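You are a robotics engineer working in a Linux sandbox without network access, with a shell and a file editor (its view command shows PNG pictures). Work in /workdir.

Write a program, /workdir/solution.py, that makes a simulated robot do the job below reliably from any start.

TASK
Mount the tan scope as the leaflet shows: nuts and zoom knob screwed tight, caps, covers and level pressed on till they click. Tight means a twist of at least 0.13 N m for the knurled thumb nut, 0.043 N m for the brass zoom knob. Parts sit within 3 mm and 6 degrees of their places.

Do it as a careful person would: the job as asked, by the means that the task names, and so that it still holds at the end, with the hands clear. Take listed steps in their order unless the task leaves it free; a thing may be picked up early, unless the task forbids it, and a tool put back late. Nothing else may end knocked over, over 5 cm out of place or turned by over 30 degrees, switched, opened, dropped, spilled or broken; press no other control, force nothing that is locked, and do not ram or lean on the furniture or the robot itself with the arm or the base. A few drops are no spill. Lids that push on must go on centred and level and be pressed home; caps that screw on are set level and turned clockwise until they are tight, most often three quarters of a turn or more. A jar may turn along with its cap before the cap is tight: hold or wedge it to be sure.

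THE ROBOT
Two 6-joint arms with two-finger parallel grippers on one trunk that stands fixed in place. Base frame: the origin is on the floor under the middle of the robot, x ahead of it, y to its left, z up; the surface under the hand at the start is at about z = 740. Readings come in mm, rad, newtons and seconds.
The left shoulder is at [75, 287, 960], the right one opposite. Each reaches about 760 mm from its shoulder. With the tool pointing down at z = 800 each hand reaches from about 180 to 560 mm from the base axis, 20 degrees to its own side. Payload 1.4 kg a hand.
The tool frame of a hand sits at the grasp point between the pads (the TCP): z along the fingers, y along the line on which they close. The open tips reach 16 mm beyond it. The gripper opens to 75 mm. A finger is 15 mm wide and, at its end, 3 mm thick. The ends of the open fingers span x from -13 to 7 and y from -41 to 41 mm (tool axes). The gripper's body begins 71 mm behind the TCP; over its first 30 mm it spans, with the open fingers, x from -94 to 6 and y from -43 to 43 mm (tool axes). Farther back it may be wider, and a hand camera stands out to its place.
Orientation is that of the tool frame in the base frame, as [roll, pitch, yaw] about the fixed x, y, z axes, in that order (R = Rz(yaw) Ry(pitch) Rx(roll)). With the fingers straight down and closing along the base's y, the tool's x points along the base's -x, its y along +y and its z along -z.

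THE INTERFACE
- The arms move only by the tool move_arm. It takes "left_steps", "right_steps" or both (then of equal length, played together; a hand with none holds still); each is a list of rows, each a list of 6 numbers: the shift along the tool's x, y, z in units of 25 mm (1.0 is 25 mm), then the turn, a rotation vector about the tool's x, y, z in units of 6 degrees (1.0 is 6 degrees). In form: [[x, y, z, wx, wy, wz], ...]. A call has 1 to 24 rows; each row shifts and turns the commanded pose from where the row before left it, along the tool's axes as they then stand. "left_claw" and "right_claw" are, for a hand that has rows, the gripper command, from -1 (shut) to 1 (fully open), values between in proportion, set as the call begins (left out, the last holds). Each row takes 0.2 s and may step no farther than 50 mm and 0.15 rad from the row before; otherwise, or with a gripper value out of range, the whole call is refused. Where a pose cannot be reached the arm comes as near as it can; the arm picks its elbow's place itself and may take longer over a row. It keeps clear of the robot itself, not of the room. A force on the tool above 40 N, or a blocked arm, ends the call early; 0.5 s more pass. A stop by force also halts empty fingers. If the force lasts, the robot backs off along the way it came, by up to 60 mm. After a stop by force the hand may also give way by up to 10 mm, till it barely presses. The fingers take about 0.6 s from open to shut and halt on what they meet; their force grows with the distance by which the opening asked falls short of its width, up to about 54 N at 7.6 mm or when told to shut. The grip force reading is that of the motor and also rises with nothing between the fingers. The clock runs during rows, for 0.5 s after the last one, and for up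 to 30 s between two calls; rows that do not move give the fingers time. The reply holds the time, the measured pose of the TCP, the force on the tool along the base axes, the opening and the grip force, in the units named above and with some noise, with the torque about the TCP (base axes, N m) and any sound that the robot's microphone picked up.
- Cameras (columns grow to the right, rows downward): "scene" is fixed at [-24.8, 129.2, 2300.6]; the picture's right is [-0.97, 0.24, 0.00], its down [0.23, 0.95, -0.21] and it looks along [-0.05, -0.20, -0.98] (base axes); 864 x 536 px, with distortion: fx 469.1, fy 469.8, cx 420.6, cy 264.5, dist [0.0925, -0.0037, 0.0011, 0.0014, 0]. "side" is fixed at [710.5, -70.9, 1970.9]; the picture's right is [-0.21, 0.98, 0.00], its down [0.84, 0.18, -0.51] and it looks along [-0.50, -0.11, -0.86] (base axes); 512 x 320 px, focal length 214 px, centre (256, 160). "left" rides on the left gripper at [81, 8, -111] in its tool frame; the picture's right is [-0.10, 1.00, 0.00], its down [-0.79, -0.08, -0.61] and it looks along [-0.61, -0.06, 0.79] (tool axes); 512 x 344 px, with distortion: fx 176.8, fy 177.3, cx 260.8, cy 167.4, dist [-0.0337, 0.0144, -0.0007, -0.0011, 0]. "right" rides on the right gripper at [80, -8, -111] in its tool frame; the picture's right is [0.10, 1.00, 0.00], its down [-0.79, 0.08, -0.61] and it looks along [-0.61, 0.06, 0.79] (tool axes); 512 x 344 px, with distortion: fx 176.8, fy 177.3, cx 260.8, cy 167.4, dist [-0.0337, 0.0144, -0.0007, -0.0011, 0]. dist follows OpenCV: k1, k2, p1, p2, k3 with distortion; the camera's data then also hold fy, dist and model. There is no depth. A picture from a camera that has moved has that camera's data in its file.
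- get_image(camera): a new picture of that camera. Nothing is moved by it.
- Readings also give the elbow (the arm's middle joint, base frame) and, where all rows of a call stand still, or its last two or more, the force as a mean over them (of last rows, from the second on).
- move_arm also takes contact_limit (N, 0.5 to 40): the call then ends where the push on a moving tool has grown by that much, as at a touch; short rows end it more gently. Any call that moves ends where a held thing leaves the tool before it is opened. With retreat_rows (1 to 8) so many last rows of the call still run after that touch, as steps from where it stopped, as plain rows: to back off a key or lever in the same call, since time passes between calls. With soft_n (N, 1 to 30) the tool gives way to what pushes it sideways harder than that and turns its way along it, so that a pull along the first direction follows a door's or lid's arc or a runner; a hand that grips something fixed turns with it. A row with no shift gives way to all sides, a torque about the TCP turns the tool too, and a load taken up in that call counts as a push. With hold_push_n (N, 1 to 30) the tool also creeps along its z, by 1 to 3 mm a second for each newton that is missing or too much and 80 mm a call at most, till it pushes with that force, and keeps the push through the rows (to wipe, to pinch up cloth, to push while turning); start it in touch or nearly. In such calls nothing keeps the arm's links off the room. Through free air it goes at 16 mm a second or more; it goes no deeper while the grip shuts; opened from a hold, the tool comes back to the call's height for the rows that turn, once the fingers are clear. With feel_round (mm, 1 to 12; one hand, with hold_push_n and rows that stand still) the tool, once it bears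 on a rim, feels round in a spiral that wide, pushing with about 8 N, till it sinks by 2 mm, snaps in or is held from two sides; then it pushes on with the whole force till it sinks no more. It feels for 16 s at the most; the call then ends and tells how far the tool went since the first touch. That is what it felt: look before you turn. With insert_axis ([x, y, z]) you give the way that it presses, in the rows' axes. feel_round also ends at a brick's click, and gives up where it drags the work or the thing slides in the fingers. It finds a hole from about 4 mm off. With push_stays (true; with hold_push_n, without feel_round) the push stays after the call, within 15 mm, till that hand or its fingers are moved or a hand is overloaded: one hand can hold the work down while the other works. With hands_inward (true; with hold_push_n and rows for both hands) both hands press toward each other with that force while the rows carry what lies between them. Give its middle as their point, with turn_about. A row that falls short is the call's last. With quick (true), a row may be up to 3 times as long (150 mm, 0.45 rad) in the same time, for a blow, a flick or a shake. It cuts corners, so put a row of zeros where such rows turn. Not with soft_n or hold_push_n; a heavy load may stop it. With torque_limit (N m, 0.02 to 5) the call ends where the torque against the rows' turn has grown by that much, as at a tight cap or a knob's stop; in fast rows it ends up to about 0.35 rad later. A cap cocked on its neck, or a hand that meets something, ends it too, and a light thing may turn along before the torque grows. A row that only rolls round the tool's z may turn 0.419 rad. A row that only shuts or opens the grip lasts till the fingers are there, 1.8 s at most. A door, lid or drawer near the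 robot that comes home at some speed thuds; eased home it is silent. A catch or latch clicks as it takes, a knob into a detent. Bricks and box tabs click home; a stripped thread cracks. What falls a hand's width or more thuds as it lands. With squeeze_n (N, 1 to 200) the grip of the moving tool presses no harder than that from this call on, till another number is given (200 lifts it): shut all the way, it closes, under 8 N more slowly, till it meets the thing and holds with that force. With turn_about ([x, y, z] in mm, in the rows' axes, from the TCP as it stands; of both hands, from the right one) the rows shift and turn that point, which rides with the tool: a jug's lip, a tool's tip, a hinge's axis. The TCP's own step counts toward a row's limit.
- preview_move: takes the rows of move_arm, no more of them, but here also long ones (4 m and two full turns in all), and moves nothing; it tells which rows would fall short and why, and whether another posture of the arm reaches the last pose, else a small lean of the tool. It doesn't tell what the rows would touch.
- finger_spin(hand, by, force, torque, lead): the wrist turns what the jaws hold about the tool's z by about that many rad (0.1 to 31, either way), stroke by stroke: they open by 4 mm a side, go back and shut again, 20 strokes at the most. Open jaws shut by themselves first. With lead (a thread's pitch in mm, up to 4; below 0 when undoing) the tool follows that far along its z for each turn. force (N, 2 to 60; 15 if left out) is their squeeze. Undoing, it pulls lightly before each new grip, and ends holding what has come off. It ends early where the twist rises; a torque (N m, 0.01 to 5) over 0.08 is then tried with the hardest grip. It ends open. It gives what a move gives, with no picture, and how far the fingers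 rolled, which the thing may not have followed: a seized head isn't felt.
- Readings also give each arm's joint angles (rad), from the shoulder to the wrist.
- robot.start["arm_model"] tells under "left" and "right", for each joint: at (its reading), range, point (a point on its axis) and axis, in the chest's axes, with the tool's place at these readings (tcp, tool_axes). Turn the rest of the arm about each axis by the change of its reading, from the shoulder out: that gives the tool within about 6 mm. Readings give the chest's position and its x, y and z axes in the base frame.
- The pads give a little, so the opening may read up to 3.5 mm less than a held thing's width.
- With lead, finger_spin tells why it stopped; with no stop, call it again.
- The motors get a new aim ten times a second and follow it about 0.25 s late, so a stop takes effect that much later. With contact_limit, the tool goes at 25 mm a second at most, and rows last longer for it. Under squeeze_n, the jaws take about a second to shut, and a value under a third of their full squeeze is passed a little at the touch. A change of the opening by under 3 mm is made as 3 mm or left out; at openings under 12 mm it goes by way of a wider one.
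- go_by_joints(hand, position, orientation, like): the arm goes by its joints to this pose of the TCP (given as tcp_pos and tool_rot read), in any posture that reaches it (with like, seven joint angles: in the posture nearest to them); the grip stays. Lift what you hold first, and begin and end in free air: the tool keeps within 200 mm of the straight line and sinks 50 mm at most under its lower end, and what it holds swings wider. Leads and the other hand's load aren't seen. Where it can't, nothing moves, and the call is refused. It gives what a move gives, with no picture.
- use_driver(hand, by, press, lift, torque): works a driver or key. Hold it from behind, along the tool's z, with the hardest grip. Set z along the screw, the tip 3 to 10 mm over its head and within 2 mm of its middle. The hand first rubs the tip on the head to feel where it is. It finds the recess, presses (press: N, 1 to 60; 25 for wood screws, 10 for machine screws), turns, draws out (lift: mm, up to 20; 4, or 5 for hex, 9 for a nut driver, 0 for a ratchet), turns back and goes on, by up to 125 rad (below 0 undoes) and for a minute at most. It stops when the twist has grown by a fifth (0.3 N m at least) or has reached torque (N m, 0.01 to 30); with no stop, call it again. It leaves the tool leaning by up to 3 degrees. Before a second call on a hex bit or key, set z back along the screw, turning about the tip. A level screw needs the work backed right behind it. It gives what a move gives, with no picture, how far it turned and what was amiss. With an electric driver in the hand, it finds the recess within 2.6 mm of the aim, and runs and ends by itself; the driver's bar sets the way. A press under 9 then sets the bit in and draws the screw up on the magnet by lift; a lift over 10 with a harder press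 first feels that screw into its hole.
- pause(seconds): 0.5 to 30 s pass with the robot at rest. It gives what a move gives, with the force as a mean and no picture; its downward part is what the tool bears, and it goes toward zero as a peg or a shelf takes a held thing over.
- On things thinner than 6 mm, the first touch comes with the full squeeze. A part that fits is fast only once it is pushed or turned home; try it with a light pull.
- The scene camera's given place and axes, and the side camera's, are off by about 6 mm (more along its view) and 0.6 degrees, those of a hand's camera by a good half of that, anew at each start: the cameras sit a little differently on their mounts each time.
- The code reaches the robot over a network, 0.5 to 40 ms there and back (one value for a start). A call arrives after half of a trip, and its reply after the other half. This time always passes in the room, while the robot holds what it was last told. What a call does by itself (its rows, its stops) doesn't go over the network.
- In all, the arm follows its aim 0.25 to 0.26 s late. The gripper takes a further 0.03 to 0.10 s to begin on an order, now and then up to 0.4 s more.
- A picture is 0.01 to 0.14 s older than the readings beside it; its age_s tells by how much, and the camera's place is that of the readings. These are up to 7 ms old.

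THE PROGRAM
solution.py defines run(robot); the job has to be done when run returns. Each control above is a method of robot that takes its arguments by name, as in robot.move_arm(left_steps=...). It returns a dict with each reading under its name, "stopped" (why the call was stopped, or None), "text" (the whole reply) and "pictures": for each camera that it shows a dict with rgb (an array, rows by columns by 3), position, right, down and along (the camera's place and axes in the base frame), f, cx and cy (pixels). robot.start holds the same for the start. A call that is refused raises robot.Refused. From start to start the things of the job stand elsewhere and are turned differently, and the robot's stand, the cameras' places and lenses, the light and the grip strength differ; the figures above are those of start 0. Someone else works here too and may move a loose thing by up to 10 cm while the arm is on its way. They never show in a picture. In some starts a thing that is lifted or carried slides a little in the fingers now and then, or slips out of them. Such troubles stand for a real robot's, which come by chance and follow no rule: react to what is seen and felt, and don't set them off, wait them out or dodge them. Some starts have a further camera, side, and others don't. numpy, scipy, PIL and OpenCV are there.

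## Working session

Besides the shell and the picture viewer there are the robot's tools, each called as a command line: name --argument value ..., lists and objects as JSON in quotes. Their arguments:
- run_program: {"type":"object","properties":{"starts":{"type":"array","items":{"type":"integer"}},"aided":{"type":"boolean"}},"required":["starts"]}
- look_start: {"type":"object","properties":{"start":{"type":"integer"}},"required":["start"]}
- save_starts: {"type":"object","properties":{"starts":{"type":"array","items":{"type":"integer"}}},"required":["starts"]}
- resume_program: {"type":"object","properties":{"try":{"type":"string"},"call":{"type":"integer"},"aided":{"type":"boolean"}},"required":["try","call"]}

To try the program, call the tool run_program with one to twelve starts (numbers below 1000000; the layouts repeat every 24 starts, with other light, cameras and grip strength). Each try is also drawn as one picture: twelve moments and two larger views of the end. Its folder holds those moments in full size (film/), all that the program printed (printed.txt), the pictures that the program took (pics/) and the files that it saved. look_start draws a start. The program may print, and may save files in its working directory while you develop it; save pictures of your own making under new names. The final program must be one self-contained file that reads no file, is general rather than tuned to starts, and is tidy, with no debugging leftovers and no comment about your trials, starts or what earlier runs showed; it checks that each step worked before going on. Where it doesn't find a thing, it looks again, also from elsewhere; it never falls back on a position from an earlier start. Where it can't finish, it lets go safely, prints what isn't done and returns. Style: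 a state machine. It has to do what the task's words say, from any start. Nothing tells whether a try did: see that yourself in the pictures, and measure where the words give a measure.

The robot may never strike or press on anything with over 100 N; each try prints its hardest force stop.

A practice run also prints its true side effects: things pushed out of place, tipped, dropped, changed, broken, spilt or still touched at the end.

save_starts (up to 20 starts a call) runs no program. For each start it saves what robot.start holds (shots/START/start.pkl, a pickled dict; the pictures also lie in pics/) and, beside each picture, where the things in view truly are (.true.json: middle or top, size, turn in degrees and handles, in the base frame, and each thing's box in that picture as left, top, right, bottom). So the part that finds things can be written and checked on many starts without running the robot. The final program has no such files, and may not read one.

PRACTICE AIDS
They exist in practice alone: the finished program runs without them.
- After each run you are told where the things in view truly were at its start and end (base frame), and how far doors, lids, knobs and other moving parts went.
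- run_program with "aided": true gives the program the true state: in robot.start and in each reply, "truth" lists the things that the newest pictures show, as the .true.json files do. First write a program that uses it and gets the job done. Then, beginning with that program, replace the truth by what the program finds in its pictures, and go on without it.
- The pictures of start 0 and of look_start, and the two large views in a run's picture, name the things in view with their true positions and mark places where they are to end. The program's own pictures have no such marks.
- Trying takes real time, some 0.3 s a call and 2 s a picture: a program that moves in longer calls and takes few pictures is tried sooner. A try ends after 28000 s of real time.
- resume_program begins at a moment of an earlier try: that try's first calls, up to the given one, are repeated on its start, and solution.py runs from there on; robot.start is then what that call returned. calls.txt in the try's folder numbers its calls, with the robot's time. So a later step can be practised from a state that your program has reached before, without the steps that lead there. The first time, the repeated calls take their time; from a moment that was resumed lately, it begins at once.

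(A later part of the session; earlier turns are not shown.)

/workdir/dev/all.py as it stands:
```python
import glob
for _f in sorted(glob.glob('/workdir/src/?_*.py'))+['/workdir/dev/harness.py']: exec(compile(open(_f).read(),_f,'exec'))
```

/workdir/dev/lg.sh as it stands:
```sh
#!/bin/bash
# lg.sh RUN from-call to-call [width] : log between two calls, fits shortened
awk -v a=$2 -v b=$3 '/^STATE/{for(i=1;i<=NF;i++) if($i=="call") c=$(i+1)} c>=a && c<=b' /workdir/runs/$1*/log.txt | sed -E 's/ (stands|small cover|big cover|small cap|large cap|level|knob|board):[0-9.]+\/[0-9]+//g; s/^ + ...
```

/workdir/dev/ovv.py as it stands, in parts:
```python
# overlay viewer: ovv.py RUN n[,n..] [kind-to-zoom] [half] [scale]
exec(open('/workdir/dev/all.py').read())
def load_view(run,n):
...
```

```bash
cd /workdir; grep -v -E "look|settle|fingers|held|judge" runs/024_start1/log.txt | cut -c1-200 | head -150
```

```text
STATE choose zoom knob call 587 t 848 cpu 1
  plan knob [ -21. -371.   24.] right Seat cost 0.5 (0.0 0.2 0.2) w 14 take z,x [ 0.75  0.11 -0.65] [-0.64 -0.1  -0.76] leave [ 0.41  0.65 -0.64] [-0.34 -0.55 -0.77] 0.5s
STATE approach zoom knob call 587 t 848 cpu 2
  confirm knob True True bel [ -20.4 -371.7   24.1] true [ -20 -370   24] y-90 t0 0.1s
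STATE grasp zoom knob call 589 t 852 cpu 2
STATE carry zoom knob call 597 t 859 cpu 3
STATE insert zoom knob call 599 t 863 cpu 3
   cmd 605 h 8.9 f 0 off [-0.2 -0.8  9.4] rot [ 0.1  0.  -0. ] F [-0.  0.  1.] bel [ -1.2  90.2 109.7] true [  0  92 110] y-40 t2
   cmd 606 h 6.7 f 0 off [-0.4 -0.2  6.4] rot [0.1 0.  0.1] F [ 1. -1.  1.] bel [ -1.4  90.8 106.7] true [  0  92 107] y-40 t2
   cmd 607 h 4.6 f 0 off [-0.7 -0.2  3.8] rot [0.  0.1 0. ] F [-0. -1.  1.] bel [ -1.7  90.7 104.2] true [  0  92 105] y-40 t2
   cmd 608 h 2.4 f 0 off [-1.2 -0.2  2.6] rot [ 0.1  0.2 -0. ] F [-1. -2.  6.] bel [ -2.2  90.7 102.9] true [  0  92 104] y-40 t0
   cmd 609 h 0.3 f 0 off [-1.4 -0.   2. ] rot [ 0.1  0.3 -0.1] F [-4. -4.  8.] bel [ -2.3  90.9 102.3] true [  0  92 104] y-40 t0
   cmd 610 h -1.9 f 0 off [-1.1  0.2  1.5] rot [ 0.4  0.5 -0. ] F [-5. -4. 11.] bel [ -2.1  91.1 101.8] true [  0  92 104] y-40 t0
   cmd 611 h -4.0 f 0 off [-1.5  0.8  0.9] rot [0.5 0.4 0.1] F [-6. -7. 16.] bel [ -2.4  91.7 101.2] true [  0  92 104] y-40 t0
   cmd 612 h -2.1 f 0 off [-0.6  0.2  1.7] rot [0.4 0.3 0. ] F [-7. -7. 11.] bel [ -1.6  91.1 102. ] true [  0  92 104] y-57 t0
   cmd 613 h -1.3 f 0 off [-0.3 -0.4  2. ] rot [ 0.3 -0.1 -0.2] F [-7. -6.  9.] bel [ -1.2  90.6 102.4] true [  0  92 104] y-74 t0
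   cmd 614 h -1.0 f 0 off [ 0.7 -1.4  2.5] rot [ 0.  -0.7 -0.2] F [-5. -3.  7.] bel [ -0.2  89.5 102.8] true [  0  92 104] y-90 t0
   cmd 615 h 4.9 f 0 off [-0.4  0.2  4.4] rot [ 0.2 -0.   0.1] F [-0. -1. -5.] bel [ -1.4  91.1 104.7] true [  0  92 104] y-90 t1
   cmd 616 h 7.3 f 0 off [ 0.1 -0.1  4.9] rot [0.2 0.  0.1] F [ 1. -0. -8.] bel [ -0.9  90.8 105.3] true [  0  92 104] y-90 t1
   cmd 617 h 9.7 f 0 off [-1.2  0.2  5.4] rot [0.1 0.3 0.2] F [  2.   1. -10.] bel [ -2.1  91.2 105.7] true [  0  92 104] y-90 t1
   cmd 618 h 12.1 f 0 off [-1.6  0.1  6.2] rot [0.1 0.6 0.3] F [ 5.  3. -9.] bel [ -2.6  91.  106.5] true [ -1  92 104] y-90 t1
   cmd 619 h 5.2 f 0 off [-1.7 -0.2  3.9] rot [ 0.1  0.2 -0. ] F [1. 1. 2.] bel [ -2.7  90.7 104.3] true [ -1  92 104] y-90 t0
  ENTER zoom knob True aim [0. 0.] h 3.9
STATE release zoom knob call 619 t 880 cpu 3
  is_at knob True [ 0.3 -0.2 -0.6] 0.4
  released knob bel [ -1.7  91.  104.3] true [ -1  92 104] y-90 t0
STATE tighten zoom knob call 622 t 882 cpu 3
  turning right 500.0 300.0 lean 10 0.0s
   stroke 633   200 sum 0.56 off [1.0 -1.5 -0.0|-0.2 -0.1 0.0] bel [ -1.9  90.7 103.9] true [ -2  92 103] y71 t0
   stroke 637   200 sum 1.11 off [-0.4 -0.6 -1.5|0.1 0.2 -0.1] bel [ -1.9  90.7 103.4] true [ -2  92 103] y-130 t1
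   stroke 641   200 sum 1.66 off [-0.9 0.1 -0.0|-0.3 0.3 0.0] bel [ -1.9  90.7 103. ] true [ -2  92 102] y29 t1
   stroke 646   200 sum 2.22 off [-1.3 -1.0 1.7|0.1 -0.0 -0.2] bel [ -2.   90.1 102.5] true [ -2  92 102] y-169 t1
   stroke 651   200 sum 2.77 off [0.1 -0.3 -0.1|0.0 0.0 -0.0] bel [ -2.   90.1 102.1] true [ -2  92 102] y-11 t1
   stroke 655   200 sum 3.33 off [-0.4 0.1 0.4|0.4 0.2 0.1] bel [ -2.   90.1 101.7] true [ -2  92 101] y150 t1
   stroke 659   200 sum 3.88 off [0.1 -0.3 0.4|-0.2 0.4 0.1] bel [ -2.   90.1 101.2] true [ -2  92 101] y-49 t0
   stroke 666   200 sum 4.44 off [-0.8 -1.8 -0.6|-0.2 0.4 -0.2] bel [ -1.7  89.8 100.8] true [ -2  92 101] y110 t1
   stroke 670   200 sum 4.99 off [-0.5 0.4 -0.5|0.2 -0.0 -0.1] bel [ -1.7  89.8 100.3] true [ -2  92 100] y-89 t1
   stroke 674   200 sum 5.55 off [-0.6 0.5 -0.7|0.1 0.2 -0.1] bel [ -1.7  89.8 100.3] true [ -2  92 100] y73 t1
   ! 677 right stopped in row 9 (right hand): the torque grew by the amount asked; the commanded pose is now the measured one []
   stroke 678  stop 105 sum 5.84 off [0.1 -0.0 -0.0|0.0 -0.1 -0.1] bel [ -1.7  89.8 100.3] true [ -2  92 100] y-36 t1
   ! 685 right stopped in row 5 (right hand): the torque grew by the amount asked; the commanded pose is now the measured one []
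   stroke 686 firm stop 3 sum 5.85 off [-0.8 -0.2 -0.7|-0.2 0.0 -0.0] bel [ -2.1  90.  100.3] true [ -2  92 100] y-40 t1
   ! 689 right stopped in row 3 (right hand): the torque grew by the amount asked; the commanded pose is now the measured one []
   stroke 690 firm stop 1 sum 5.85 off [0.7 0.0 1.3|0.2 -0.2 0.0] bel [ -2.1  90.  100.3] true [ -2  92 100] y-40 t0
  tightened [ 0.1 -0.1 -0.4] bel [-2.  89.6 99.9] true [ -2  92 100] y-40 t0
STATE choose large cap call 692 t 1026 cpu 5
  plan large cap [-114.  300.   10.] left Seat cost 2.4 (0.6 0.4 1.4) w 33.8 take z,x [ 0.14 -0.46 -0.88] [-0.25  0.84 -0.48] leave [ 0.31 -0.39 -0.87] [-0.54  0.68 -0.5 ] 0.5s
STATE approach large cap call 692 t 1026 cpu 6
  confirm large cap True True bel [-114.3  299.5   10.3] true [-113  299   10] y180 t0 0.2s
STATE grasp large cap call 695 t 1034 cpu 6
STATE carry large cap call 703 t 1041 cpu 7
STATE insert large cap call 705 t 1044 cpu 7
   cmd 712 h 16.9 f 0 off [ 0.5  0.3 17. ] rot [0.1 0.1 0.2] F [-3.  2. -0.] bel [ -1.8  -1.1 106.4] true [ -2   1 106] y-158 t0
   cmd 713 h 14.4 f 0 off [-0.6  0.4 13.9] rot [0.2 0.1 0.2] F [-3.  4. -0.] bel [ -2.9  -1.1 103.3] true [ -3   1 103] y-158 t0
   cmd 714 h 11.9 f 0 off [ 0.3 -0.1 12.9] rot [-0.   0.   0.1] F [ 0.  0. -0.] bel [ -2.   -1.7 102.3] true [ -2   1 102] y-158 t0
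   cmd 715 h 9.4 f 0 off [ 0.6 -0.5  9.5] rot [-0.3 -0.3  0.1] F [-0. -0.  0.] bel [-1.6 -2.  98.9] true [-2  0 99] y-158 t1
   cmd 716 h 6.9 f 0 off [ 0.8 -0.2  8.3] rot [-0.3 -0.3  0.2] F [-0. -0.  0.] bel [-1.4 -1.7 97.7] true [-2  0 97] y-158 t1
   cmd 717 h 4.4 f 0 off [ 0.5 -0.7  5.1] rot [-0.2 -0.2  0.1] F [0. 0. 1.] bel [-1.7 -2.2 94.5] true [-2  0 94] y-158 t1
   cmd 718 h 2.0 f 0 off [ 0.4 -0.3  3.4] rot [-0.2 -0.2  0.1] F [ 1. -0.  0.] bel [-1.7 -1.8 92.8] true [-2  0 93] y-158 t1
   cmd 719 h -0.5 f 0 off [ 0.7 -0.5  0.8] rot [-0.1 -0.1  0.2] F [-1.  1.  2.] bel [-1.4 -2.  90.1] true [-2  0 90] y-158 t1
   cmd 720 h -3.0 f 0 off [ 1.1 -1.1  0.5] rot [-0.3 -0.3  0.1] F [ 3. -2.  5.] bel [-1.  -2.7 89.9] true [-1 -1 90] y-158 t1
   cmd 721 h -5.5 f 0 off [ 1.4 -0.9 -0.5] rot [-0.3 -0.3  0.2] F [ 1. -1.  8.] bel [-0.7 -2.4 88.9] true [-1 -1 90] y-158 t1
   ! 722 left  ['heard: snap']
   cmd 722 h -1.5 f 7 off [ 0.7  0.4 -2.4] rot [ 0.2 -0.4 -0. ] F [-2.  2.  9.] bel [-1.4 -1.1 86.9] true [-1  0 89] y-158 t0
   cmd 723 h -3.4 f 0 off [ 1.7 -0.4 -0.9] rot [-0.2 -0.2 -0.1] F [-4.  1.  3.] bel [-0.4 -1.9 88.5] true [-1  0 89] y-158 t0
  ENTER large cap True aim [0. 0.] h -0.9
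STATE release large cap call 723 t 1059 cpu 7
  is_at large cap True [-0.6 -0.4  0.3] 1.4
  released large cap bel [-2.4 -1.2 89.4] true [-1  0 89] y-158 t0
STATE choose small cap call 726 t 1061 cpu 8
  plan small cap [-71. 281.  14.] left Seat cost 5.2 (0.6 3.1 1.5) w 28 take z,x [ 0.63 -0.   -0.78] [-0.78  0.01 -0.63] leave [ 0.64 -0.28 -0.72] [-0.77 -0.2  -0.6 ] 0.2s
STATE approach small cap call 726 t 1061 cpu 8
  confirm small cap True True bel [-70.8 280.9  14.4] true [-70 281  14] y-89 t90 0.2s
STATE grasp small cap call 728 t 1064 cpu 8
STATE carry small cap call 735 t 1070 cpu 9
STATE insert small cap call 737 t 1074 cpu 9
   cmd 745 h 14.4 f 0 off [ 1.8 -0.3 14.3] rot [-0.3 -0.2 -0. ] F [-2. -0.  0.] bel [-45.3  -1.7  62. ] true [-45  -1  61] y-90 t91
   cmd 746 h 11.9 f 0 off [ 1.3 -1.5 11.8] rot [ 0.1 -0.2  0.1] F [1. 2. 1.] bel [-42.9  -2.8  61.6] true [-43  -2  61] y-90 t91
   cmd 747 h 9.4 f 0 off [ 1.  -1.4 10.7] rot [ 0.1  0.4 -0.3] F [0. 2. 2.] bel [-41.7  -2.7  61.3] true [-42  -3  60] y-90 t91
   cmd 748 h 6.9 f 0 off [-0.1 -1.6 10.5] rot [ 0.2  0.7 -0.5] F [1. 2. 5.] bel [-41.5  -3.   60.2] true [-42  -3  59] y-90 t90
   cmd 749 h 4.4 f 0 off [-0.8 -1.5 10.3] rot [ 0.3  1.1 -0.8] F [1. 1. 5.] bel [-41.3  -2.9  59.5] true [-42  -3  58] y-90 t90
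   cmd 750 h 9.3 f 5 off [ 0.1 -0.6  7.9] rot [-0.1  0.3 -0.1] F [-2. -0.  5.] bel [-38.9  -2.   60.4] true [-42  -3  58] y-90 t90
   cmd 751 h 6.9 f 0 off [-0.6 -0.8  9.5] rot [ 0.3  0.7 -0.6] F [1. 0. 2.] bel [-40.5  -2.2  59.7] true [-42  -3  58] y-90 t90
   cmd 753 h 13.1 f 0 off [-1.2 -0.5 12.6] rot [ 0.5  0.4 -0.4] F [-0. -2. -2.] bel [-43.5  -1.7  59.1] true [-41   0  58] y-90 t91
   cmd 754 h 15.0 f 0 off [-0.8  0.3 14.9] rot [ 0.5  0.4 -0.4] F [ 0.  1. -1.] bel [-45.8  -0.9  59.4] true [-44   1  58] y-90 t91
   cmd 755 h 17.0 f 0 off [-0.5 -0.5 17. ] rot [ 0.3  0.4 -0.1] F [-1. -4. -2.] bel [-47.8  -1.7  59.7] true [-46   1  58] y-90 t91
  ENTER small cap False aim [0. 0.] h 17.0
   cmd 760 h 14.4 f 0 off [ 2.1 -0.7 14.1] rot [-0.5 -0.1  0.3] F [-0.  0.  1.] bel [-45.1  -1.8  62.4] true [-45  -2  61] y-90 t91
   cmd 761 h 11.9 f 0 off [ 0.6 -0.1 12. ] rot [-0.5 -0.1  0.3] F [1. 2. 1.] bel [-42.9  -1.1  60.9] true [-43  -1  60] y-90 t91
   cmd 762 h 9.4 f 0 off [-0.2 -0.5 10.7] rot [-0.   0.2  0.2] F [1. 4. 4.] bel [-41.6  -1.6  60. ] true [-41  -1  59] y-90 t91
   cmd 763 h 6.9 f 0 off [0.1 0.1 9.1] rot [0.  0.  0.2] F [1. 1. 2.] bel [-40.1  -0.9  60.4] true [-40  -1  60] y-90 t91
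   cmd 764 h 4.4 f 0 off [ 0.  -0.   5.5] rot [ 0.1 -0.1  0.3] F [-1.  2.  2.] bel [-36.4  -1.1  60.3] true [-36  -1  59] y-90 t91
   cmd 765 h 2.0 f 0 off [0.1 0.3 2.7] rot [ 0.1 -0.1  0.3] F [-0.  1.  2.] bel [-33.6  -0.8  60.4] true [-34  -1  60] y-90 t91
   cmd 766 h -0.5 f 0 off [0.2 0.9 0.8] rot [ 0.1 -0.1  0.2] F [0. 3. 3.] bel [-31.7  -0.2  60.5] true [-32   0  60] y-90 t91
   cmd 767 h -3.0 f 0 off [-0.8  0.3 -0. ] rot [-0.   0.5 -0.3] F [1. 1. 3.] bel [-30.9  -0.8  59.5] true [-31  -1  59] y-90 t91
   cmd 768 h -5.5 f 0 off [-1.4  0.4 -0.3] rot [ 0.4  0.9 -0.4] F [4. 4. 7.] bel [-30.6  -0.7  59. ] true [-31  -1  58] y-90 t90
   cmd 769 h -1.3 f 7 off [ 0.5  1.6 -2.7] rot [ 0.  -0.   0.5] F [-1. -1.  3.] bel [-28.2   0.6  60.8] true [-31  -1  58] y-90 t91
   cmd 770 h -2.0 f 10 off [ 1.   1.  -3.4] rot [-0.   0.2  0.9] F [-1. -1.  7.] bel [-27.5  -0.   61.4] true [-31  -1  59] y-90 t91
   ! 771 left  ['heard: snap']
   cmd 771 h -2.0 f 13 off [ 1.8  1.2 -5. ] rot [-0.1  0.1  0.9] F [-4.  3. 13.] bel [-26.    0.3  62.2] true [-30  -1  59] y-89 t90
   cmd 772 h -6.0 f 0 off [ 0.2  0.9 -1.5] rot [ 0.2  0.8 -0.3] F [ 1. -2.  2.] bel [-29.5  -0.1  60.5] true [-30   0  59] y-90 t90
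  ENTER small cap True aim [0. 0.] h -1.5
STATE release small cap call 772 t 1103 cpu 10
  is_at small cap True [0. 0. 0.] 0.0
  released small cap bel [-30.8  -1.   60.4] true [-30   0  59] y-90 t90
STATE choose big cover call 775 t 1105 cpu 10
  plan big cover [ -75. -165.   30.] right Seat cost 3.3 (0.0 0.7 2.6) w 58 take z,x [ 0.01  0.5  -0.87] [0.03 0.87 0.5 ] leave [ 0.44  0.49 -0.75] [-0.23  0.87  0.43] 0.2s
STATE approach big cover call 775 t 1105 cpu 11
  confirm big cover True True bel [ -75.  -165.    30.2] true [ -74 -164   29] y0 t90 0.2s
STATE grasp big cover call 778 t 1114 cpu 11
STATE carry big cover call 786 t 1121 cpu 11
STATE insert big cover call 788 t 1124 cpu 11
   cmd 797 h 15.7 f 0 off [-0.5  0.4 15.3] rot [0. 0. 0.] F [-3.  1. -0.] bel [  -2.1 -175.2   61.5] true [  -2 -174   60] y0 t89
   cmd 798 h 13.4 f 0 off [-0.4  0.7 13.3] rot [0.1 0.  0.1] F [1. 1. 2.] bel [  -2.  -173.3   61.8] true [  -2 -172   60] y0 t89
   cmd 799 h 11.0 f 0 off [ 0.5  0.5 11.9] rot [-0.   0.1 -0. ] F [ 3. -2.  2.] bel [  -1.1 -171.8   61.7] true [  -1 -171   60] y0 t89
   cmd 800 h 8.6 f 0 off [0.6 0.1 9.8] rot [-0.3  0.  -0.1] F [ 2. -2.  1.] bel [  -1.  -169.7   61.2] true [  -1 -169   60] y0 t89
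   cmd 801 h 6.2 f 0 off [0.6 0.2 6.5] rot [-0.3  0.  -0.1] F [ 3. -3.  2.] bel [  -1.  -166.4   61.3] true [  -1 -165   60] y0 t89
   cmd 802 h 3.9 f 0 off [ 0.2 -0.2  5. ] rot [-0.6  0.1  0. ] F [-2.  1. -1.] bel [  -1.3 -164.9   60.9] true [  -1 -164   60] y1 t89
   cmd 803 h 1.5 f 0 off [ 0.6 -0.2  3. ] rot [-0.5  0.1  0.1] F [ 2. -1.  1.] bel [  -1.  -163.    60.9] true [  -1 -162   59] y1 t89
   cmd 804 h -0.9 f 0 off [ 0.6 -0.8  2.5] rot [-0.5  0.1  0.1] F [0. 0. 3.] bel [  -1.  -162.4   60.4] true [   0 -162   59] y1 t89
   cmd 805 h -3.3 f 0 off [ 0.9 -1.1  1.2] rot [-0.7  0.1 -0.3] F [-1.  3.  9.] bel [  -0.7 -161.1   60. ] true [   0 -162   59] y0 t89
   cmd 806 h -5.6 f 0 off [ 0.8 -1.2  0.3] rot [-0.9  0.1 -0.4] F [-3.  5. 12.] bel [  -0.8 -160.3   59.9] true [   0 -161   59] y0 t88
   cmd 807 h -0.7 f 7 off [ 0.4 -1.  -0. ] rot [-0.5  0.2 -0.3] F [ 2. -0.  7.] bel [  -1.1 -159.9   60.1] true [   0 -161   59] y0 t89
   cmd 808 h -1.0 f 10 off [ 0.2 -0.5 -0.1] rot [-0.2  0.4 -0.3] F [-2. -1.  9.] bel [  -1.4 -159.8   60.6] true [   0 -161   59] y0 t89
   cmd 809 h -1.1 f 13 off [-0.  -0.5 -0.9] rot [-0.3  0.4 -0. ] F [-2.  3. 11.] bel [  -1.6 -159.    60.5] true [   0 -161   59] y0 t89
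   ! 810 right  ['heard: snap']
   cmd 810 h -1.9 f 16 off [-0.6 -0.4 -3.7] rot [0.4 0.3 0.2] F [ 0. -0. 12.] bel [  -2.1 -156.3   60.7] true [  -1 -159   59] y0 t90
   cmd 811 h -4.7 f 0 off [ 0.6 -0.5 -1.4] rot [-0.6  0.2 -0.5] F [-1. -1.  1.] bel [  -1.  -158.5   60.6] true [  -1 -158   59] y0 t90
  ENTER big cover True aim [0. 0.] h -1.4
STATE release big cover call 811 t 1143 cpu 12
  is_at big cover True [-0.6  0.1 -0.8] 0.4
  released big cover bel [  -1.6 -159.9   61.1] true [  -1 -158   59] y0 t90
STATE choose small cover call 814 t 1145 cpu 12
  plan small cover [-60. 365.  24.] left Seat cost 3.6 (0.0 0.3 3.2) w 47.2 take z,x [-0.01  0.01 -1.  ] [0.03 1.   0.01] leave [ 0.87 -0.02 -0.5 ] [ 0.02  1.   -0.  ] 0.1s
STATE approach small cover call 814 t 1145 cpu 12
  confirm small cover True True bel [-60.2 365.   24. ] true [-59 364  23] y0 t90 0.1s
STATE grasp small cover call 817 t 1153 cpu 12
STATE carry small cover call 826 t 1160 cpu 12
STATE insert small cover call 828 t 1165 cpu 13
   cmd 832 h 15.5 f 0 off [ 0.  -0.3 15.3] rot [-0.4 -0.2 -0.3] F [-0.  0.  0.] bel [ -1.7 173.5  60.4] true [ -3 176  59] y0 t91
   cmd 833 h 13.2 f 0 off [-0.7  0.9 12.8] rot [0.  0.1 0.1] F [-1. -1.  1.] bel [ -2.5 171.   59.3] true [ -3 174  58] y0 t91
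   cmd 834 h 10.8 f 0 off [-0.4  0.4 11.9] rot [0.3 0.1 0.4] F [-0.  2.  2.] bel [ -2.2 170.1  59.8] true [ -3 173  59] y-1 t90
   cmd 835 h 8.5 f 0 off [-0.9  0.4 11.6] rot [0.4 0.1 0.8] F [ 0. -0.  2.] bel [ -2.7 169.8  59.8] true [ -3 173  59] y-1 t90
   cmd 836 h 6.1 f 0 off [-1.3  0.5 11.1] rot [0.8 0.  1.2] F [-0. -1.  3.] bel [ -3.1 169.3  59.7] true [ -4 173  59] y-1 t90
   cmd 837 h 10.1 f 5 off [-0.5  1.4  8.5] rot [ 0.1  0.3 -0.1] F [-2.  0.  5.] bel [ -2.3 166.7  58.8] true [ -3 173  59] y0 t90
   cmd 838 h 7.5 f 0 off [-0.6  1.7 11.6] rot [0.3 0.1 1.2] F [ 1. -2. -1.] bel [ -2.4 169.8  58.4] true [ -3 173  58] y0 t90
   cmd 840 h 13.5 f 0 off [-1.1  2.5 13.9] rot [0.3 0.1 0.3] F [ 0.  1. -1.] bel [ -2.9 172.1  57.6] true [ -4 175  57] y0 t90
   cmd 841 h 15.8 f 0 off [-1.1  2.7 15.8] rot [0.3 0.1 0.4] F [ 0. -0. -1.] bel [ -2.9 174.   57.4] true [ -4 177  57] y0 t90
   cmd 842 h 18.0 f 0 off [-1.4  2.4 18.3] rot [ 0.1  0.2 -0.1] F [ 0. -2. -1.] bel [ -3.2 176.5  57.7] true [ -5 179  57] y0 t91
  ENTER small cover False aim [0. 0.] h 18.3
```

View /workdir/runs/024_start1/film.png

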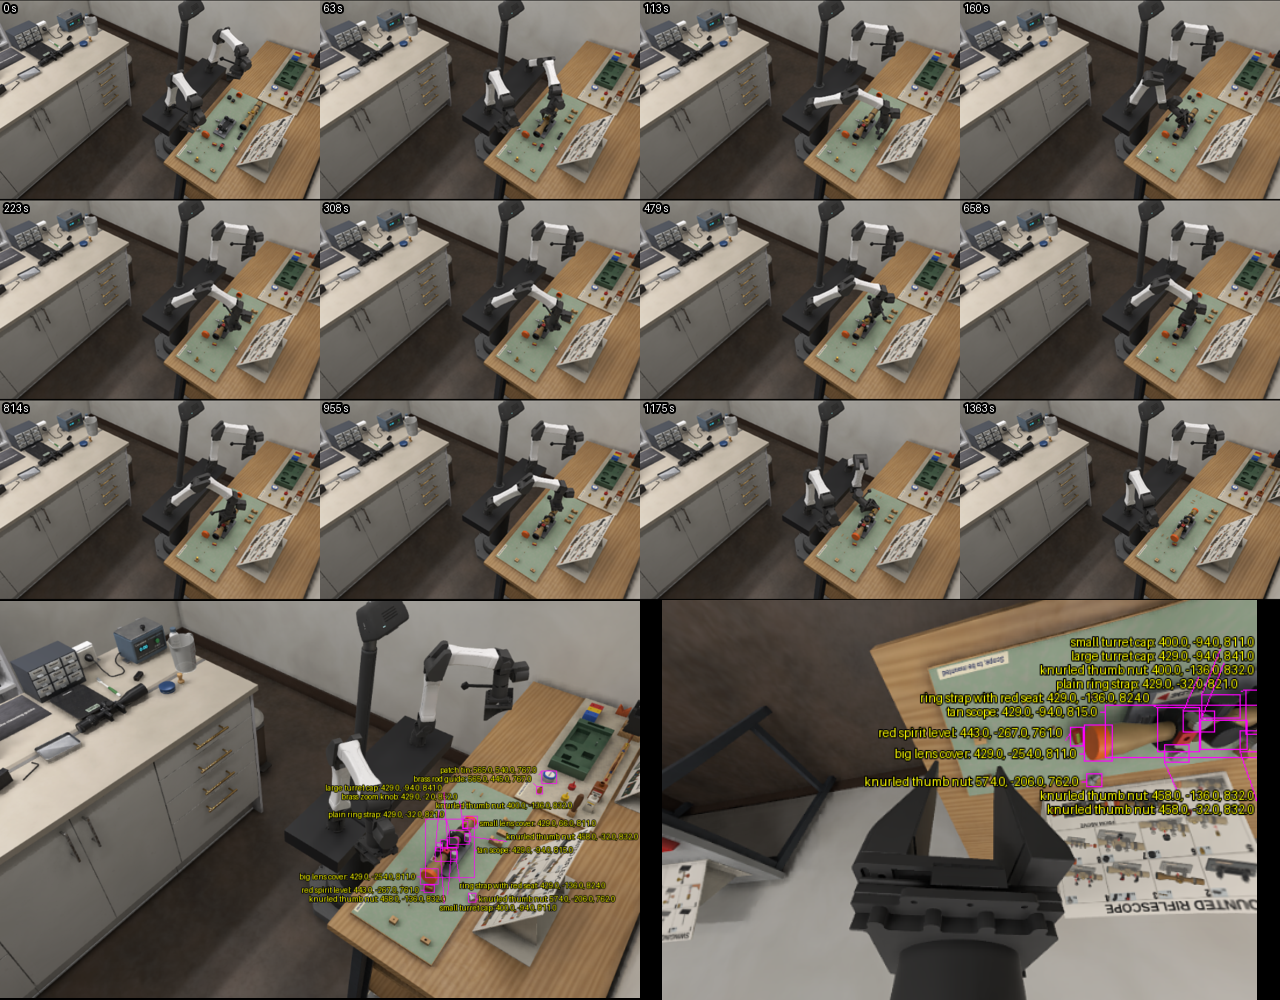

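```bash
cd /workdir; dev/lg.sh 024_start1 828 900 200 | grep -v -E "settle|fingers|held" | tail -n +14 | cut -c1-190 | head -90
```

```text
 ENTER small cover False aim [0. 0.] h 18.3
 look 844 left [-0.0 -0.1 -0.3|0.0 0.1 -0.0] scope:0.29/37 jig [-1.4 -0.2 0.8|-0.1 -0.1 0.1] 0.1s
 cmd 845 h 15.5 f 0 off [ 0.   0.2 16.2] rot [0.1 0.1 0. ] F [-0.  0.  1.] bel [ -1.6 174.4  60. ] true [ -2 177  59] y0 t91
 cmd 846 h 13.1 f 0 off [ 0.3 -0.4 13.2] rot [-0.1 -0.   0. ] F [-1.  1.  2.] bel [ -1.3 171.4  60.5] true [ -1 174  60] y1 t91
 cmd 847 h 10.8 f 0 off [-0.1 -0.2 12.3] rot [0.2 0.  0.4] F [-1. -2.  2.] bel [ -1.7 170.5  60.3] true [ -2 173  60] y0 t91
 cmd 848 h 8.4 f 0 off [-0.3  0.2 11.9] rot [ 0.6 -0.2  0.9] F [-0. -3.  3.] bel [ -1.9 170.   60. ] true [ -2 173  60] y0 t90
 cmd 849 h 6.1 f 0 off [ 0.3 -0.4 11.3] rot [ 0.6 -0.3  0.9] F [-1.  2.  2.] bel [ -1.4 169.5  60.6] true [ -2 173  60] y0 t90
 cmd 850 h 10.3 f 5 off [ 1.2 -0.   2.6] rot [-1.1  0.1 -1.9] F [-0.  2.  0.] bel [ -0.5 160.8  60.2] true [ -1 164  59] y1 t92
 cmd 851 h 1.6 f 0 off [1.4 0.1 3.4] rot [-0.1  0.2  0.1] F [-1.  1.  0.] bel [ -0.2 161.6  60. ] true [ -1 164  59] y0 t91
 look 852 left [0.2 -0.5 -0.2|0.0 0.0 -0.1] scope:0.14/25 jig [-1.4 -0.2 0.8|-0.1 -0.1 0.1] 0.1s
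 cmd 853 h 1.9 f 7 off [ 1.1  0.  -0.4] rot [ 0.1  0.1 -0.2] F [-1.  2.  6.] bel [ -0.5 157.7  60.1] true [ -1 163  59] y0 t90
 cmd 854 h -1.4 f 10 off [ 0.7 -0.2 -2. ] rot [0.3 0.2 0.1] F [1. 3. 8.] bel [ -0.9 156.2  60.4] true [ -1 163  60] y0 t90
 cmd 855 h -2.0 f 13 off [ 1.  -0.4 -2.5] rot [0.5 0.3 0.3] F [-3.  3. 12.] bel [ -0.6 155.7  60.5] true [ -1 163  60] y-1 t90
 cmd 856 h -2.0 f 16 off [ 0.9 -0.1 -3.6] rot [0.4 0.2 0.2] F [-2.  1. 12.] bel [ -0.7 154.5  60.3] true [ -1 162  60] y-1 t90
 cmd 857 h -2.0 f 19 off [ 1.  -0.5 -6.3] rot [ 0.1  0.3 -0.2] F [ 0.  4. 12.] bel [ -0.6 151.9  60.6] true [ -1 161  60] y0 t90
 cmd 858 h -2.0 f 22 off [ 1.2 -0.4 -9.3] rot [-0.   0.5 -1. ] F [-0.  4. 13.] bel [ -0.5 148.9  60.5] true [  0 158  60] y-1 t90
 ! 859 left  ['heard: snap']
 cmd 859 h -2.0 f 25 off [  2.3  -0.3 -20.4] rot [-1.2  0.9 -3.6] F [ 1.  6. 16.] bel [  0.7 137.8  60.4] true [  1 147  59] y-1 t91
 cmd 860 h -21.4 f 0 off [  1.3   0.4 -15.3] rot [1.  0.  1.1] F [-1. -2.  5.] bel [ -0.3 142.9  59.8] true [ -1 146  59] y0 t90
 ENTER small cover True aim [0. 0.] h -15.3
STATE release small cover call 860 t 1193 cpu 13
 look 863 left [-1.8 3.2 -3.4|0.5 -0.4 -0.4] jig:0.33/12 scope:0.02/62 plain strap:0.06/13 nut:0.00/8 hand:0.50/61 jig [0.0 -0.9 0.8|-0.1 -0.1 -0.0] 0.1s
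 is_at small cover False [ 2.5 -3.1 -9.1] 1.7
 released small cover bel [  0.1 157.4  60.2] true [ -1 146  59] y0 t90
STATE choose level call 863 t 1196 cpu 13
 plan level [  13. -188.   -0.] right Site cost 6.5 (0.5 0.3 0.8) w 29.2 take z,x [-0.07  0.26 -0.96] [-0.26  0.93  0.27] leave [ 0.21 -0.13 -0.97] [ 0.83 -0.5   0.25] 0.5s
STATE approach level call 863 t 1196 cpu 14
 look 867 right [2.0 1.5 0.6|0.4 -0.0 -0.1] jig:0.62/23 scope:0.35/59 nut:0.47/58 hand:0.84/85 jig [-1.0 -1.0 0.8|-0.1 -0.1 -0.2] 0.1s
 judge level [  13. -188.   10.] tilt 1 a547 q-0.17 s0.00 m-45
 judge level [  27. -195.   10.] tilt 180 a508 q0.34 s0.20 m96
 judge level [  25. -193.    8.] tilt 90 a487 q0.31 s0.21 m84
 judge level [  27. -200.    8.] tilt 90 a484 q0.21 s0.21 m58
 confirm level False False bel [  12.6 -188.2   10. ] true [  13 -187    9] y-73 t0 0.2s
STATE choose level call 867 t 1206 cpu 14
STATE search level call 867 t 1206 cpu 14
 look 869 right [0.7 0.1 1.3|0.2 -0.4 0.0] jig:0.74/205 scope:0.43/96 red strap:0.58/132 plain strap:0.81/74 nut:0.72/38 nut:0.77/50 nut:0.47/36 nut:0.55/30 hand:0.97/85 jig [-1.3 -3.1 0.8|-
 discover 1 True [] 0.1s | ['bel [  12.6 -187.2   10. ] true [  13 -187    9] y-73 t0']
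STATE choose level call 869 t 1210 cpu 15
 plan level [  13. -187.   -0.] right Site cost 7.0 (0.5 0.9 0.7) w 29.2 take z,x [-0.07  0.25 -0.97] [-0.25  0.93  0.26] leave [ 0.21 -0.13 -0.97] [ 0.83 -0.51  0.25] 0.4s
STATE approach level call 869 t 1210 cpu 15
 look 871 right [0.7 1.6 0.7|0.5 0.1 -0.1] jig:0.77/29 scope:0.35/67 nut:0.44/59 hand:0.77/83 jig [-1.4 -3.3 0.8|-0.1 -0.1 -0.2] 0.1s
 judge level [  13. -187.   10.] tilt 0 a333 q-0.34 s0.00 m-57
 judge level [  16. -200.   10.] tilt 180 a508 q0.35 s0.17 m95
 judge level [  23. -196.    8.] tilt 90 a476 q0.36 s0.22 m99
 judge level [  24. -203.    8.] tilt 90 a480 q0.25 s0.18 m64
 confirm level False False bel [  12.6 -187.2   10. ] true [  13 -187    9] y-73 t0 0.2s
STATE choose level call 871 t 1215 cpu 16
STATE search level call 871 t 1215 cpu 16
 look 873 right [1.3 -0.3 0.4|0.1 -0.3 -0.1] jig:0.75/179 scope:0.46/99 red strap:0.56/139 plain strap:0.83/68 nut:0.67/38 nut:0.75/51 nut:0.46/37 nut:0.56/30 hand:0.98/86 jig [-1.4 -3.8 0.8
 discover 1 True [] 0.1s | ['bel [  12.8 -187.3   10. ] true [  13 -187    9] y-73 t0']
STATE choose level call 873 t 1218 cpu 16
 plan level [  13. -187.   -0.] right Site cost 7.4 (0.5 1.2 0.8) w 29.2 take z,x [-0.08  0.25 -0.96] [-0.25  0.93  0.26] leave [ 0.21 -0.13 -0.97] [ 0.83 -0.51  0.25] 0.4s
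STATE approach level call 873 t 1218 cpu 17
 look 875 right [0.8 1.4 0.3|0.5 -0.1 -0.2] jig:0.76/30 scope:0.37/65 nut:0.48/57 hand:0.83/84 jig [-1.4 -3.7 0.8|-0.1 -0.1 -0.2] 0.1s
 judge level [  13. -187.   10.] tilt 0 a353 q-0.39 s0.00 m-69
 judge level [  12. -198.   10.] tilt 180 a501 q0.34 s0.18 m93
 judge level [  23. -194.    8.] tilt 90 a456 q0.41 s0.22 m107
 judge level [  26. -201.    8.] tilt 90 a468 q0.27 s0.19 m70
 confirm level False False bel [  12.8 -187.3   10. ] true [  13 -187    9] y-73 t0 0.2s
STATE choose level call 875 t 1223 cpu 17
STATE search level call 875 t 1223 cpu 17
 look 877 right [1.0 -0.4 0.5|0.1 -0.4 -0.1] jig:0.79/173 scope:0.45/99 red strap:0.60/139 plain strap:0.82/61 nut:0.72/39 nut:0.77/52 nut:0.45/38 nut:0.61/30 hand:0.97/85 jig [-1.4 -4.0 0.8
 discover 1 True [] 0.1s | ['bel [  12.7 -187.4   10. ] true [  13 -187    9] y-73 t0']
STATE choose level call 877 t 1227 cpu 17
 plan level [  13. -187.   -0.] right Site cost 7.4 (0.5 1.2 0.8) w 29.2 take z,x [-0.07  0.25 -0.96] [-0.24  0.93  0.26] leave [ 0.21 -0.13 -0.97] [ 0.83 -0.51  0.25] 0.4s
STATE approach level call 877 t 1227 cpu 18
 look 879 right [0.8 0.7 0.6|0.4 0.1 -0.2] jig:0.76/30 scope:0.36/66 nut:0.46/59 hand:0.79/84 jig [-1.5 -4.0 0.8|-0.1 -0.1 -0.2] 0.1s
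 judge level [  13. -187.   10.] tilt 0 a319 q-0.34 s0.00 m-54
 judge level [  16. -199.   10.] tilt 180 a508 q0.34 s0.18 m95
 judge level [  16. -196.    8.] tilt 90 a473 q0.35 s0.21 m93
 judge level [  26. -202.    8.] tilt 90 a487 q0.27 s0.17 m70
 confirm level False False bel [  12.7 -187.4   10. ] true [  13 -187    9] y-73 t0 0.2s
STATE choose level call 879 t 1232 cpu 18
STATE search level call 879 t 1232 cpu 18
 look 881 right [0.4 0.6 0.3|-0.0 -0.3 0.1] jig:0.77/180 scope:0.44/97 red strap:0.57/140 plain strap:0.82/70 nut:0.70/38 nut:0.76/51 nut:0.43/38 nut:0.60/30 hand:0.97/86 jig [-1.5 -4.1 0.8|
 discover 1 True [] 0.2s | ['bel [  12.6 -187.5   10. ] true [  13 -187    9] y-73 t0']
STATE choose level call 881 t 1238 cpu 19
 plan level [  13. -188.   -0.] right Site cost 7.4 (0.5 1.2 0.8) w 29.2 take z,x [-0.07  0.25 -0.97] [-0.24  0.93  0.26] leave [ 0.21 -0.13 -0.97] [ 0.83 -0.51  0.25] 0.5s
STATE approach level call 881 t 1238 cpu 19
 look 883 right [0.3 0.4 0.4|0.4 0.1 -0.2] jig:0.73/28 scope:0.38/65 nut:0.46/60 hand:0.83/84 jig [-1.5 -4.0 0.8|-0.1 -0.1 -0.2] 0.1s
 judge level [  13. -188.   10.] tilt 0 a340 q-0.38 s0.00 m-65
 judge level [  24. -193.    8.] tilt 90 a465 q0.39 s0.23 m107
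 judge level [   4. -199.   10.] tilt 180 a496 q0.27 s0.17 m72
 judge level [  26. -201.    8.] tilt 90 a481 q0.25 s0.20 m68
 confirm level False False bel [  12.6 -187.5   10. ] true [  13 -187    9] y-73 t0 0.2s
STATE choose level call 883 t 1242 cpu 20
STATE search level call 883 t 1242 cpu 20
 look 885 right [0.6 -0.2 0.2|0.1 -0.3 0.1] jig:0.77/176 scope:0.46/100 red strap:0.55/137 plain strap:0.81/73 nut:0.67/39 nut:0.74/49 nut:0.45/36 nut:0.63/30 hand:0.97/85 jig [-1.5 -4.1 0.8
 discover 1 True [] 0.2s | ['bel [  12.6 -187.5   10. ] true [  13 -187    9] y-73 t0']
STATE choose level call 885 t 1248 cpu 20
```

run_program --starts '[0,1,2,3]'

```text
start 0: the program ran to its end; ended at 7 s after 452 calls; force stops 0; side effects: none; picture: runs/025_start0/film.png
truly, at the start (base frame, mm): tan scope middle [540.0, 135.0, 789.0], turned -90.0 degrees; plain ring strap middle [587.0, -173.0, 758.0], turned -99.0 degrees; ring strap with red seat middle [443.0, -225.0, 765.0], turned -87.0 degrees; knurled thumb nut middle [502.0, -493.0, 762.0], turned 58.0 degrees; knurled thumb nut middle [512.0, -150.0, 762.0], turned 86.0 degrees; knurled thumb nut middle [546.0, -479.0, 762.0], turned 15.0 degrees; knurled thumb nut middle [551.0, -215.0, 762.0], turned 106.0 degrees; red spirit level middle [583.0, -493.0, 761.0], turned 158.0 degrees; brass zoom knob middle [410.0, -450.0, 776.0], turned -90.0 degrees; large turret cap middle [326.0, 47.0, 762.0], turned -36.0 degrees; small turret cap middle [360.0, 201.0, 766.0], turned -90.0 degrees; big lens cover middle [356.0, -244.0, 781.0], turned 0.0 degrees; small lens cover middle [371.0, 284.0, 775.0], turned 0.0 degrees; scope mount jig middle [430.0, -80.0, 789.0], turned -90.0 degrees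; green work board middle [430.0, -80.0, 761.0], turned -90.0 degrees
truly, at the end (base frame, mm): tan scope middle [540.0, 135.0, 789.0], turned -90.0 degrees; plain ring strap middle [587.0, -173.0, 758.0], turned -99.0 degrees; ring strap with red seat middle [443.0, -225.0, 765.0], turned -87.0 degrees; knurled thumb nut middle [502.0, -493.0, 762.0], turned 58.0 degrees; knurled thumb nut middle [546.0, -479.0, 762.0], turned 15.0 degrees; knurled thumb nut middle [551.0, -215.0, 762.0], turned 106.0 degrees; red spirit level middle [583.0, -493.0, 761.0], turned 158.0 degrees; brass zoom knob middle [410.0, -450.0, 776.0], turned -90.0 degrees; large turret cap middle [326.0, 47.0, 762.0], turned -36.0 degrees; small turret cap middle [360.0, 201.0, 766.0], turned -90.0 degrees; big lens cover middle [356.0, -244.0, 781.0], turned 0.0 degrees; small lens cover middle [371.0, 284.0, 775.0], turned 0.0 degrees; scope mount jig middle [430.0, -80.0, 789.0], turned -90.0 degrees; green work board middle [430.0, -80.0, 761.0], turned -90.0 degrees; brass rod guide middle [565.0, 445.0, 767.0], turned -90.0 degrees; patch tin middle [565.0, 540.0, 767.0], turned -90.0 degrees
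right hand would fall short: row 1 (row 1: the arm would meet the robot's body; short by 19.0 mm and 0.14 rad; no clear posture reaches the last pose from here; it does with the tool turned by [-0.297, 0.209, -0.384] rad about the base axes)
every row is in reach
every row is in reach
every row is in reach
right hand would fall short: row 1 (row 1: the arm would meet the robot's body; short by 32.0 mm and 0.105 rad; no clear posture reaches the last pose from here)

start 1: the program ran to its end; ended at 13 s after 452 calls; force stops 0; side effects: none; picture: runs/025_start1/film.png
truly, at the start (base frame, mm): tan scope middle [540.0, 135.0, 789.0], turned -90.0 degrees; plain ring strap middle [553.0, -84.0, 762.0], turned -178.0 degrees; ring strap with red seat middle [491.0, -254.0, 765.0], turned 4.0 degrees; knurled thumb nut middle [357.0, -60.0, 762.0], turned 103.0 degrees; knurled thumb nut middle [287.0, -225.0, 762.0], turned -31.0 degrees; knurled thumb nut middle [335.0, -427.0, 762.0], turned 100.0 degrees; knurled thumb nut middle [574.0, -206.0, 762.0], turned 53.0 degrees; red spirit level middle [443.0, -267.0, 761.0], turned -73.0 degrees; brass zoom knob middle [410.0, -450.0, 776.0], turned -90.0 degrees; large turret cap middle [317.0, 219.0, 762.0], turned 180.0 degrees; small turret cap middle [360.0, 201.0, 766.0], turned -90.0 degrees; big lens cover middle [356.0, -244.0, 781.0], turned 0.0 degrees; small lens cover middle [371.0, 284.0, 775.0], turned 0.0 degrees; scope mount jig middle [430.0, -80.0, 789.0], turned -90.0 degrees; green work board middle [430.0, -80.0, 761.0], turned -90.0 degrees
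truly, at the end (base frame, mm): tan scope middle [540.0, 135.0, 789.0], turned -90.0 degrees; plain ring strap middle [553.0, -84.0, 762.0], turned -178.0 degrees; ring strap with red seat middle [491.0, -254.0, 765.0], turned 4.0 degrees; knurled thumb nut middle [357.0, -60.0, 762.0], turned 103.0 degrees; knurled thumb nut middle [287.0, -225.0, 762.0], turned -31.0 degrees; knurled thumb nut middle [335.0, -427.0, 762.0], turned 100.0 degrees; knurled thumb nut middle [574.0, -206.0, 762.0], turned 53.0 degrees; red spirit level middle [443.0, -267.0, 761.0], turned -73.0 degrees; brass zoom knob middle [410.0, -450.0, 776.0], turned -90.0 degrees; large turret cap middle [317.0, 219.0, 762.0], turned 180.0 degrees; small turret cap middle [360.0, 201.0, 766.0], turned -90.0 degrees; big lens cover middle [356.0, -244.0, 781.0], turned 0.0 degrees; small lens cover middle [371.0, 284.0, 775.0], turned 0.0 degrees; scope mount jig middle [430.0, -80.0, 789.0], turned -90.0 degrees; green work board middle [430.0, -80.0, 761.0], turned -90.0 degrees; scope leaflet middle [730.0, -107.0, 873.0], turned -90.0 degrees
every row is in reach
every row is in reach
every row is in reach
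right hand would fall short: row 1 (row 1: the arm would meet the robot's body; short by 20.0 mm and 0.105 rad; no clear posture reaches the last pose from here)
every row is in reach

start 2: the program ran to its end; ended at 31 s after 456 calls; force stops 0; side effects: none; picture: runs/025_start2/film.png
truly, at the start (base frame, mm): tan scope middle [540.0, 185.0, 789.0], turned -90.0 degrees; plain ring strap middle [407.0, -266.0, 762.0], turned -179.0 degrees; ring strap with red seat middle [572.0, -38.0, 765.0], turned 141.0 degrees; knurled thumb nut middle [489.0, -278.0, 762.0], turned -65.0 degrees; knurled thumb nut middle [302.0, -1.0, 762.0], turned 64.0 degrees; knurled thumb nut middle [365.0, -377.0, 762.0], turned -26.0 degrees; knurled thumb nut middle [342.0, -143.0, 762.0], turned 19.0 degrees; red spirit level middle [440.0, -430.0, 761.0], turned 91.0 degrees; brass zoom knob middle [410.0, -400.0, 776.0], turned -90.0 degrees; large turret cap middle [460.0, 348.0, 762.0], turned -77.0 degrees; small turret cap middle [360.0, 251.0, 766.0], turned -90.0 degrees; big lens cover middle [356.0, -194.0, 781.0], turned 0.0 degrees; small lens cover middle [371.0, 334.0, 775.0], turned 0.0 degrees; scope mount jig middle [430.0, -30.0, 789.0], turned -90.0 degrees; green work board middle [430.0, -30.0, 761.0], turned -90.0 degrees
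truly, at the end (base frame, mm): tan scope middle [540.0, 185.0, 789.0], turned -90.0 degrees; plain ring strap middle [407.0, -266.0, 762.0], turned -179.0 degrees; ring strap with red seat middle [572.0, -38.0, 765.0], turned 141.0 degrees; knurled thumb nut middle [489.0, -278.0, 762.0], turned -65.0 degrees; knurled thumb nut middle [302.0, -1.0, 762.0], turned 64.0 degrees; knurled thumb nut middle [365.0, -377.0, 762.0], turned -26.0 degrees; knurled thumb nut middle [342.0, -143.0, 762.0], turned 19.0 degrees; red spirit level middle [440.0, -430.0, 761.0], turned 91.0 degrees; brass zoom knob middle [410.0, -400.0, 776.0], turned -90.0 degrees; large turret cap middle [460.0, 348.0, 762.0], turned -77.0 degrees; small turret cap middle [360.0, 251.0, 766.0], turned -90.0 degrees; big lens cover middle [356.0, -194.0, 781.0], turned 0.0 degrees; small lens cover middle [371.0, 334.0, 775.0], turned 0.0 degrees; scope mount jig middle [430.0, -30.0, 789.0], turned -90.0 degrees; green work board middle [430.0, -30.0, 761.0], turned -90.0 degrees; scope leaflet middle [775.0, -92.0, 873.0], turned -103.0 degrees
every row is in reach
every row is in reach
every row is in reach
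every row is in reach
every row is in reach

start 3: the program ran to its end; ended at 29 s after 456 calls; force stops 0; side effects: none; picture: runs/025_start3/film.png
truly, at the start (base frame, mm): tan scope middle [540.0, 285.0, 789.0], turned -90.0 degrees; plain ring strap middle [590.0, 9.0, 758.0], turned -26.0 degrees; ring strap with red seat middle [504.0, -92.0, 765.0], turned -84.0 degrees; knurled thumb nut middle [468.0, -189.0, 762.0], turned 91.0 degrees; knurled thumb nut middle [590.0, -88.0, 762.0], turned 98.0 degrees; knurled thumb nut middle [329.0, -252.0, 762.0], turned -67.0 degrees; knurled thumb nut middle [291.0, -41.0, 762.0], turned 71.0 degrees; red spirit level middle [476.0, -323.0, 761.0], turned 99.0 degrees; brass zoom knob middle [410.0, -300.0, 776.0], turned -90.0 degrees; large turret cap middle [293.0, 94.0, 762.0], turned -90.0 degrees; small turret cap middle [360.0, 351.0, 766.0], turned -90.0 degrees; big lens cover middle [356.0, -94.0, 781.0], turned 0.0 degrees; small lens cover middle [371.0, 434.0, 775.0], turned 0.0 degrees; scope mount jig middle [430.0, 70.0, 789.0], turned -90.0 degrees; green work board middle [430.0, 70.0, 761.0], turned -90.0 degrees
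truly, at the end (base frame, mm): tan scope middle [540.0, 285.0, 789.0], turned -90.0 degrees; plain ring strap middle [590.0, 9.0, 758.0], turned -26.0 degrees; ring strap with red seat middle [504.0, -92.0, 765.0], turned -84.0 degrees; knurled thumb nut middle [468.0, -189.0, 762.0], turned 91.0 degrees; knurled thumb nut middle [590.0, -88.0, 762.0], turned 98.0 degrees; knurled thumb nut middle [329.0, -252.0, 762.0], turned -67.0 degrees; knurled thumb nut middle [291.0, -41.0, 762.0], turned 71.0 degrees; red spirit level middle [476.0, -323.0, 761.0], turned 99.0 degrees; brass zoom knob middle [410.0, -300.0, 776.0], turned -90.0 degrees; large turret cap middle [293.0, 94.0, 762.0], turned -90.0 degrees; small turret cap middle [360.0, 351.0, 766.0], turned -90.0 degrees; big lens cover middle [356.0, -94.0, 781.0], turned 0.0 degrees; small lens cover middle [371.0, 434.0, 775.0], turned 0.0 degrees; scope mount jig middle [430.0, 70.0, 789.0], turned -90.0 degrees; green work board middle [430.0, 70.0, 761.0], turned -90.0 degrees; scope leaflet middle [772.0, 123.0, 873.0], turned -77.0 degrees
every row is in reach
every row is in reach
every row is in reach
every row is in reach
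every row is in reach
```

```bash
cd /workdir; pkill -f "sleep 20"; kill $(pgrep -f "mon.txt") 2>/dev/null; head -40 /tmp/mon.txt; cat > /tmp/a.py <<'E'
exec(open('/workdir/dev/all.py').read())
import collections,re
for s in range(4):
    D=pickle.load(open(f'/workdir/runs/025_start{s}/probe.pkl','rb'))
    print(s,collections.Counter(re.sub(r'[-0-9.]+','',d[5].split('short by')[0])[-70:] for d in D))
E
python3 /tmp/a.py
```

```text
12:46:55 0.00 0.04 0.01 4/130 5235 309
%CPU   RSS COMMAND
 0.2 13708 /process_api --firecracker-init --addr 0.0.0.0:2024 --max-ws-buffer-size 32768 --block-lo
 0.0  5084 bash /dev/fd/3
 0.0  3964 ps -eo pcpu,rss,args --sort=-rss
12:47:15 0.00 0.04 0.01 1/126 5252 297
%CPU   RSS COMMAND
 0.2 13708 /process_api --firecracker-init --addr 0.0.0.0:2024 --max-ws-buffer-size 32768 --block-lo
 0.0  5084 bash /dev/fd/3
 0.0  3936 ps -eo pcpu,rss,args --sort=-rss
12:47:35 0.16 0.07 0.02 2/142 5294 556
%CPU   RSS COMMAND
12:47:55 0.18 0.08 0.02 2/142 5303 553
%CPU   RSS COMMAND
12:48:15 0.13 0.07 0.02 3/142 5312 550
%CPU   RSS COMMAND
12:48:35 0.22 0.10 0.03 2/142 5322 553
%CPU   RSS COMMAND
12:48:55 0.16 0.09 0.03 1/137 5332 465
%CPU   RSS COMMAND
0 Counter({'every row is in reach': 314, "nd would fall short: row  (row : the arm would meet the robot's body; ": 129, 'ould fall short: row  (row : joint  at its end ( is at the shoulder); ': 7})
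1 Counter({'every row is in reach': 319, "nd would fall short: row  (row : the arm would meet the robot's body; ": 129, 'ould fall short: row  (row : joint  at its end ( is at the shoulder); ': 1, ' hand would fall short: row  (row : the arm would meet the other arm; ': 1})
2 Counter({'every row is in reach': 316, ' hand would fall short: row  (row : the arm would meet the other arm; ': 131, "nd would fall short: row  (row : the arm would meet the robot's body; ": 3})
3 Counter({'every row is in reach': 315, ' hand would fall short: row  (row : the arm would meet the other arm; ': 131, "nd would fall short: row  (row : the arm would meet the robot's body; ": 4})
```

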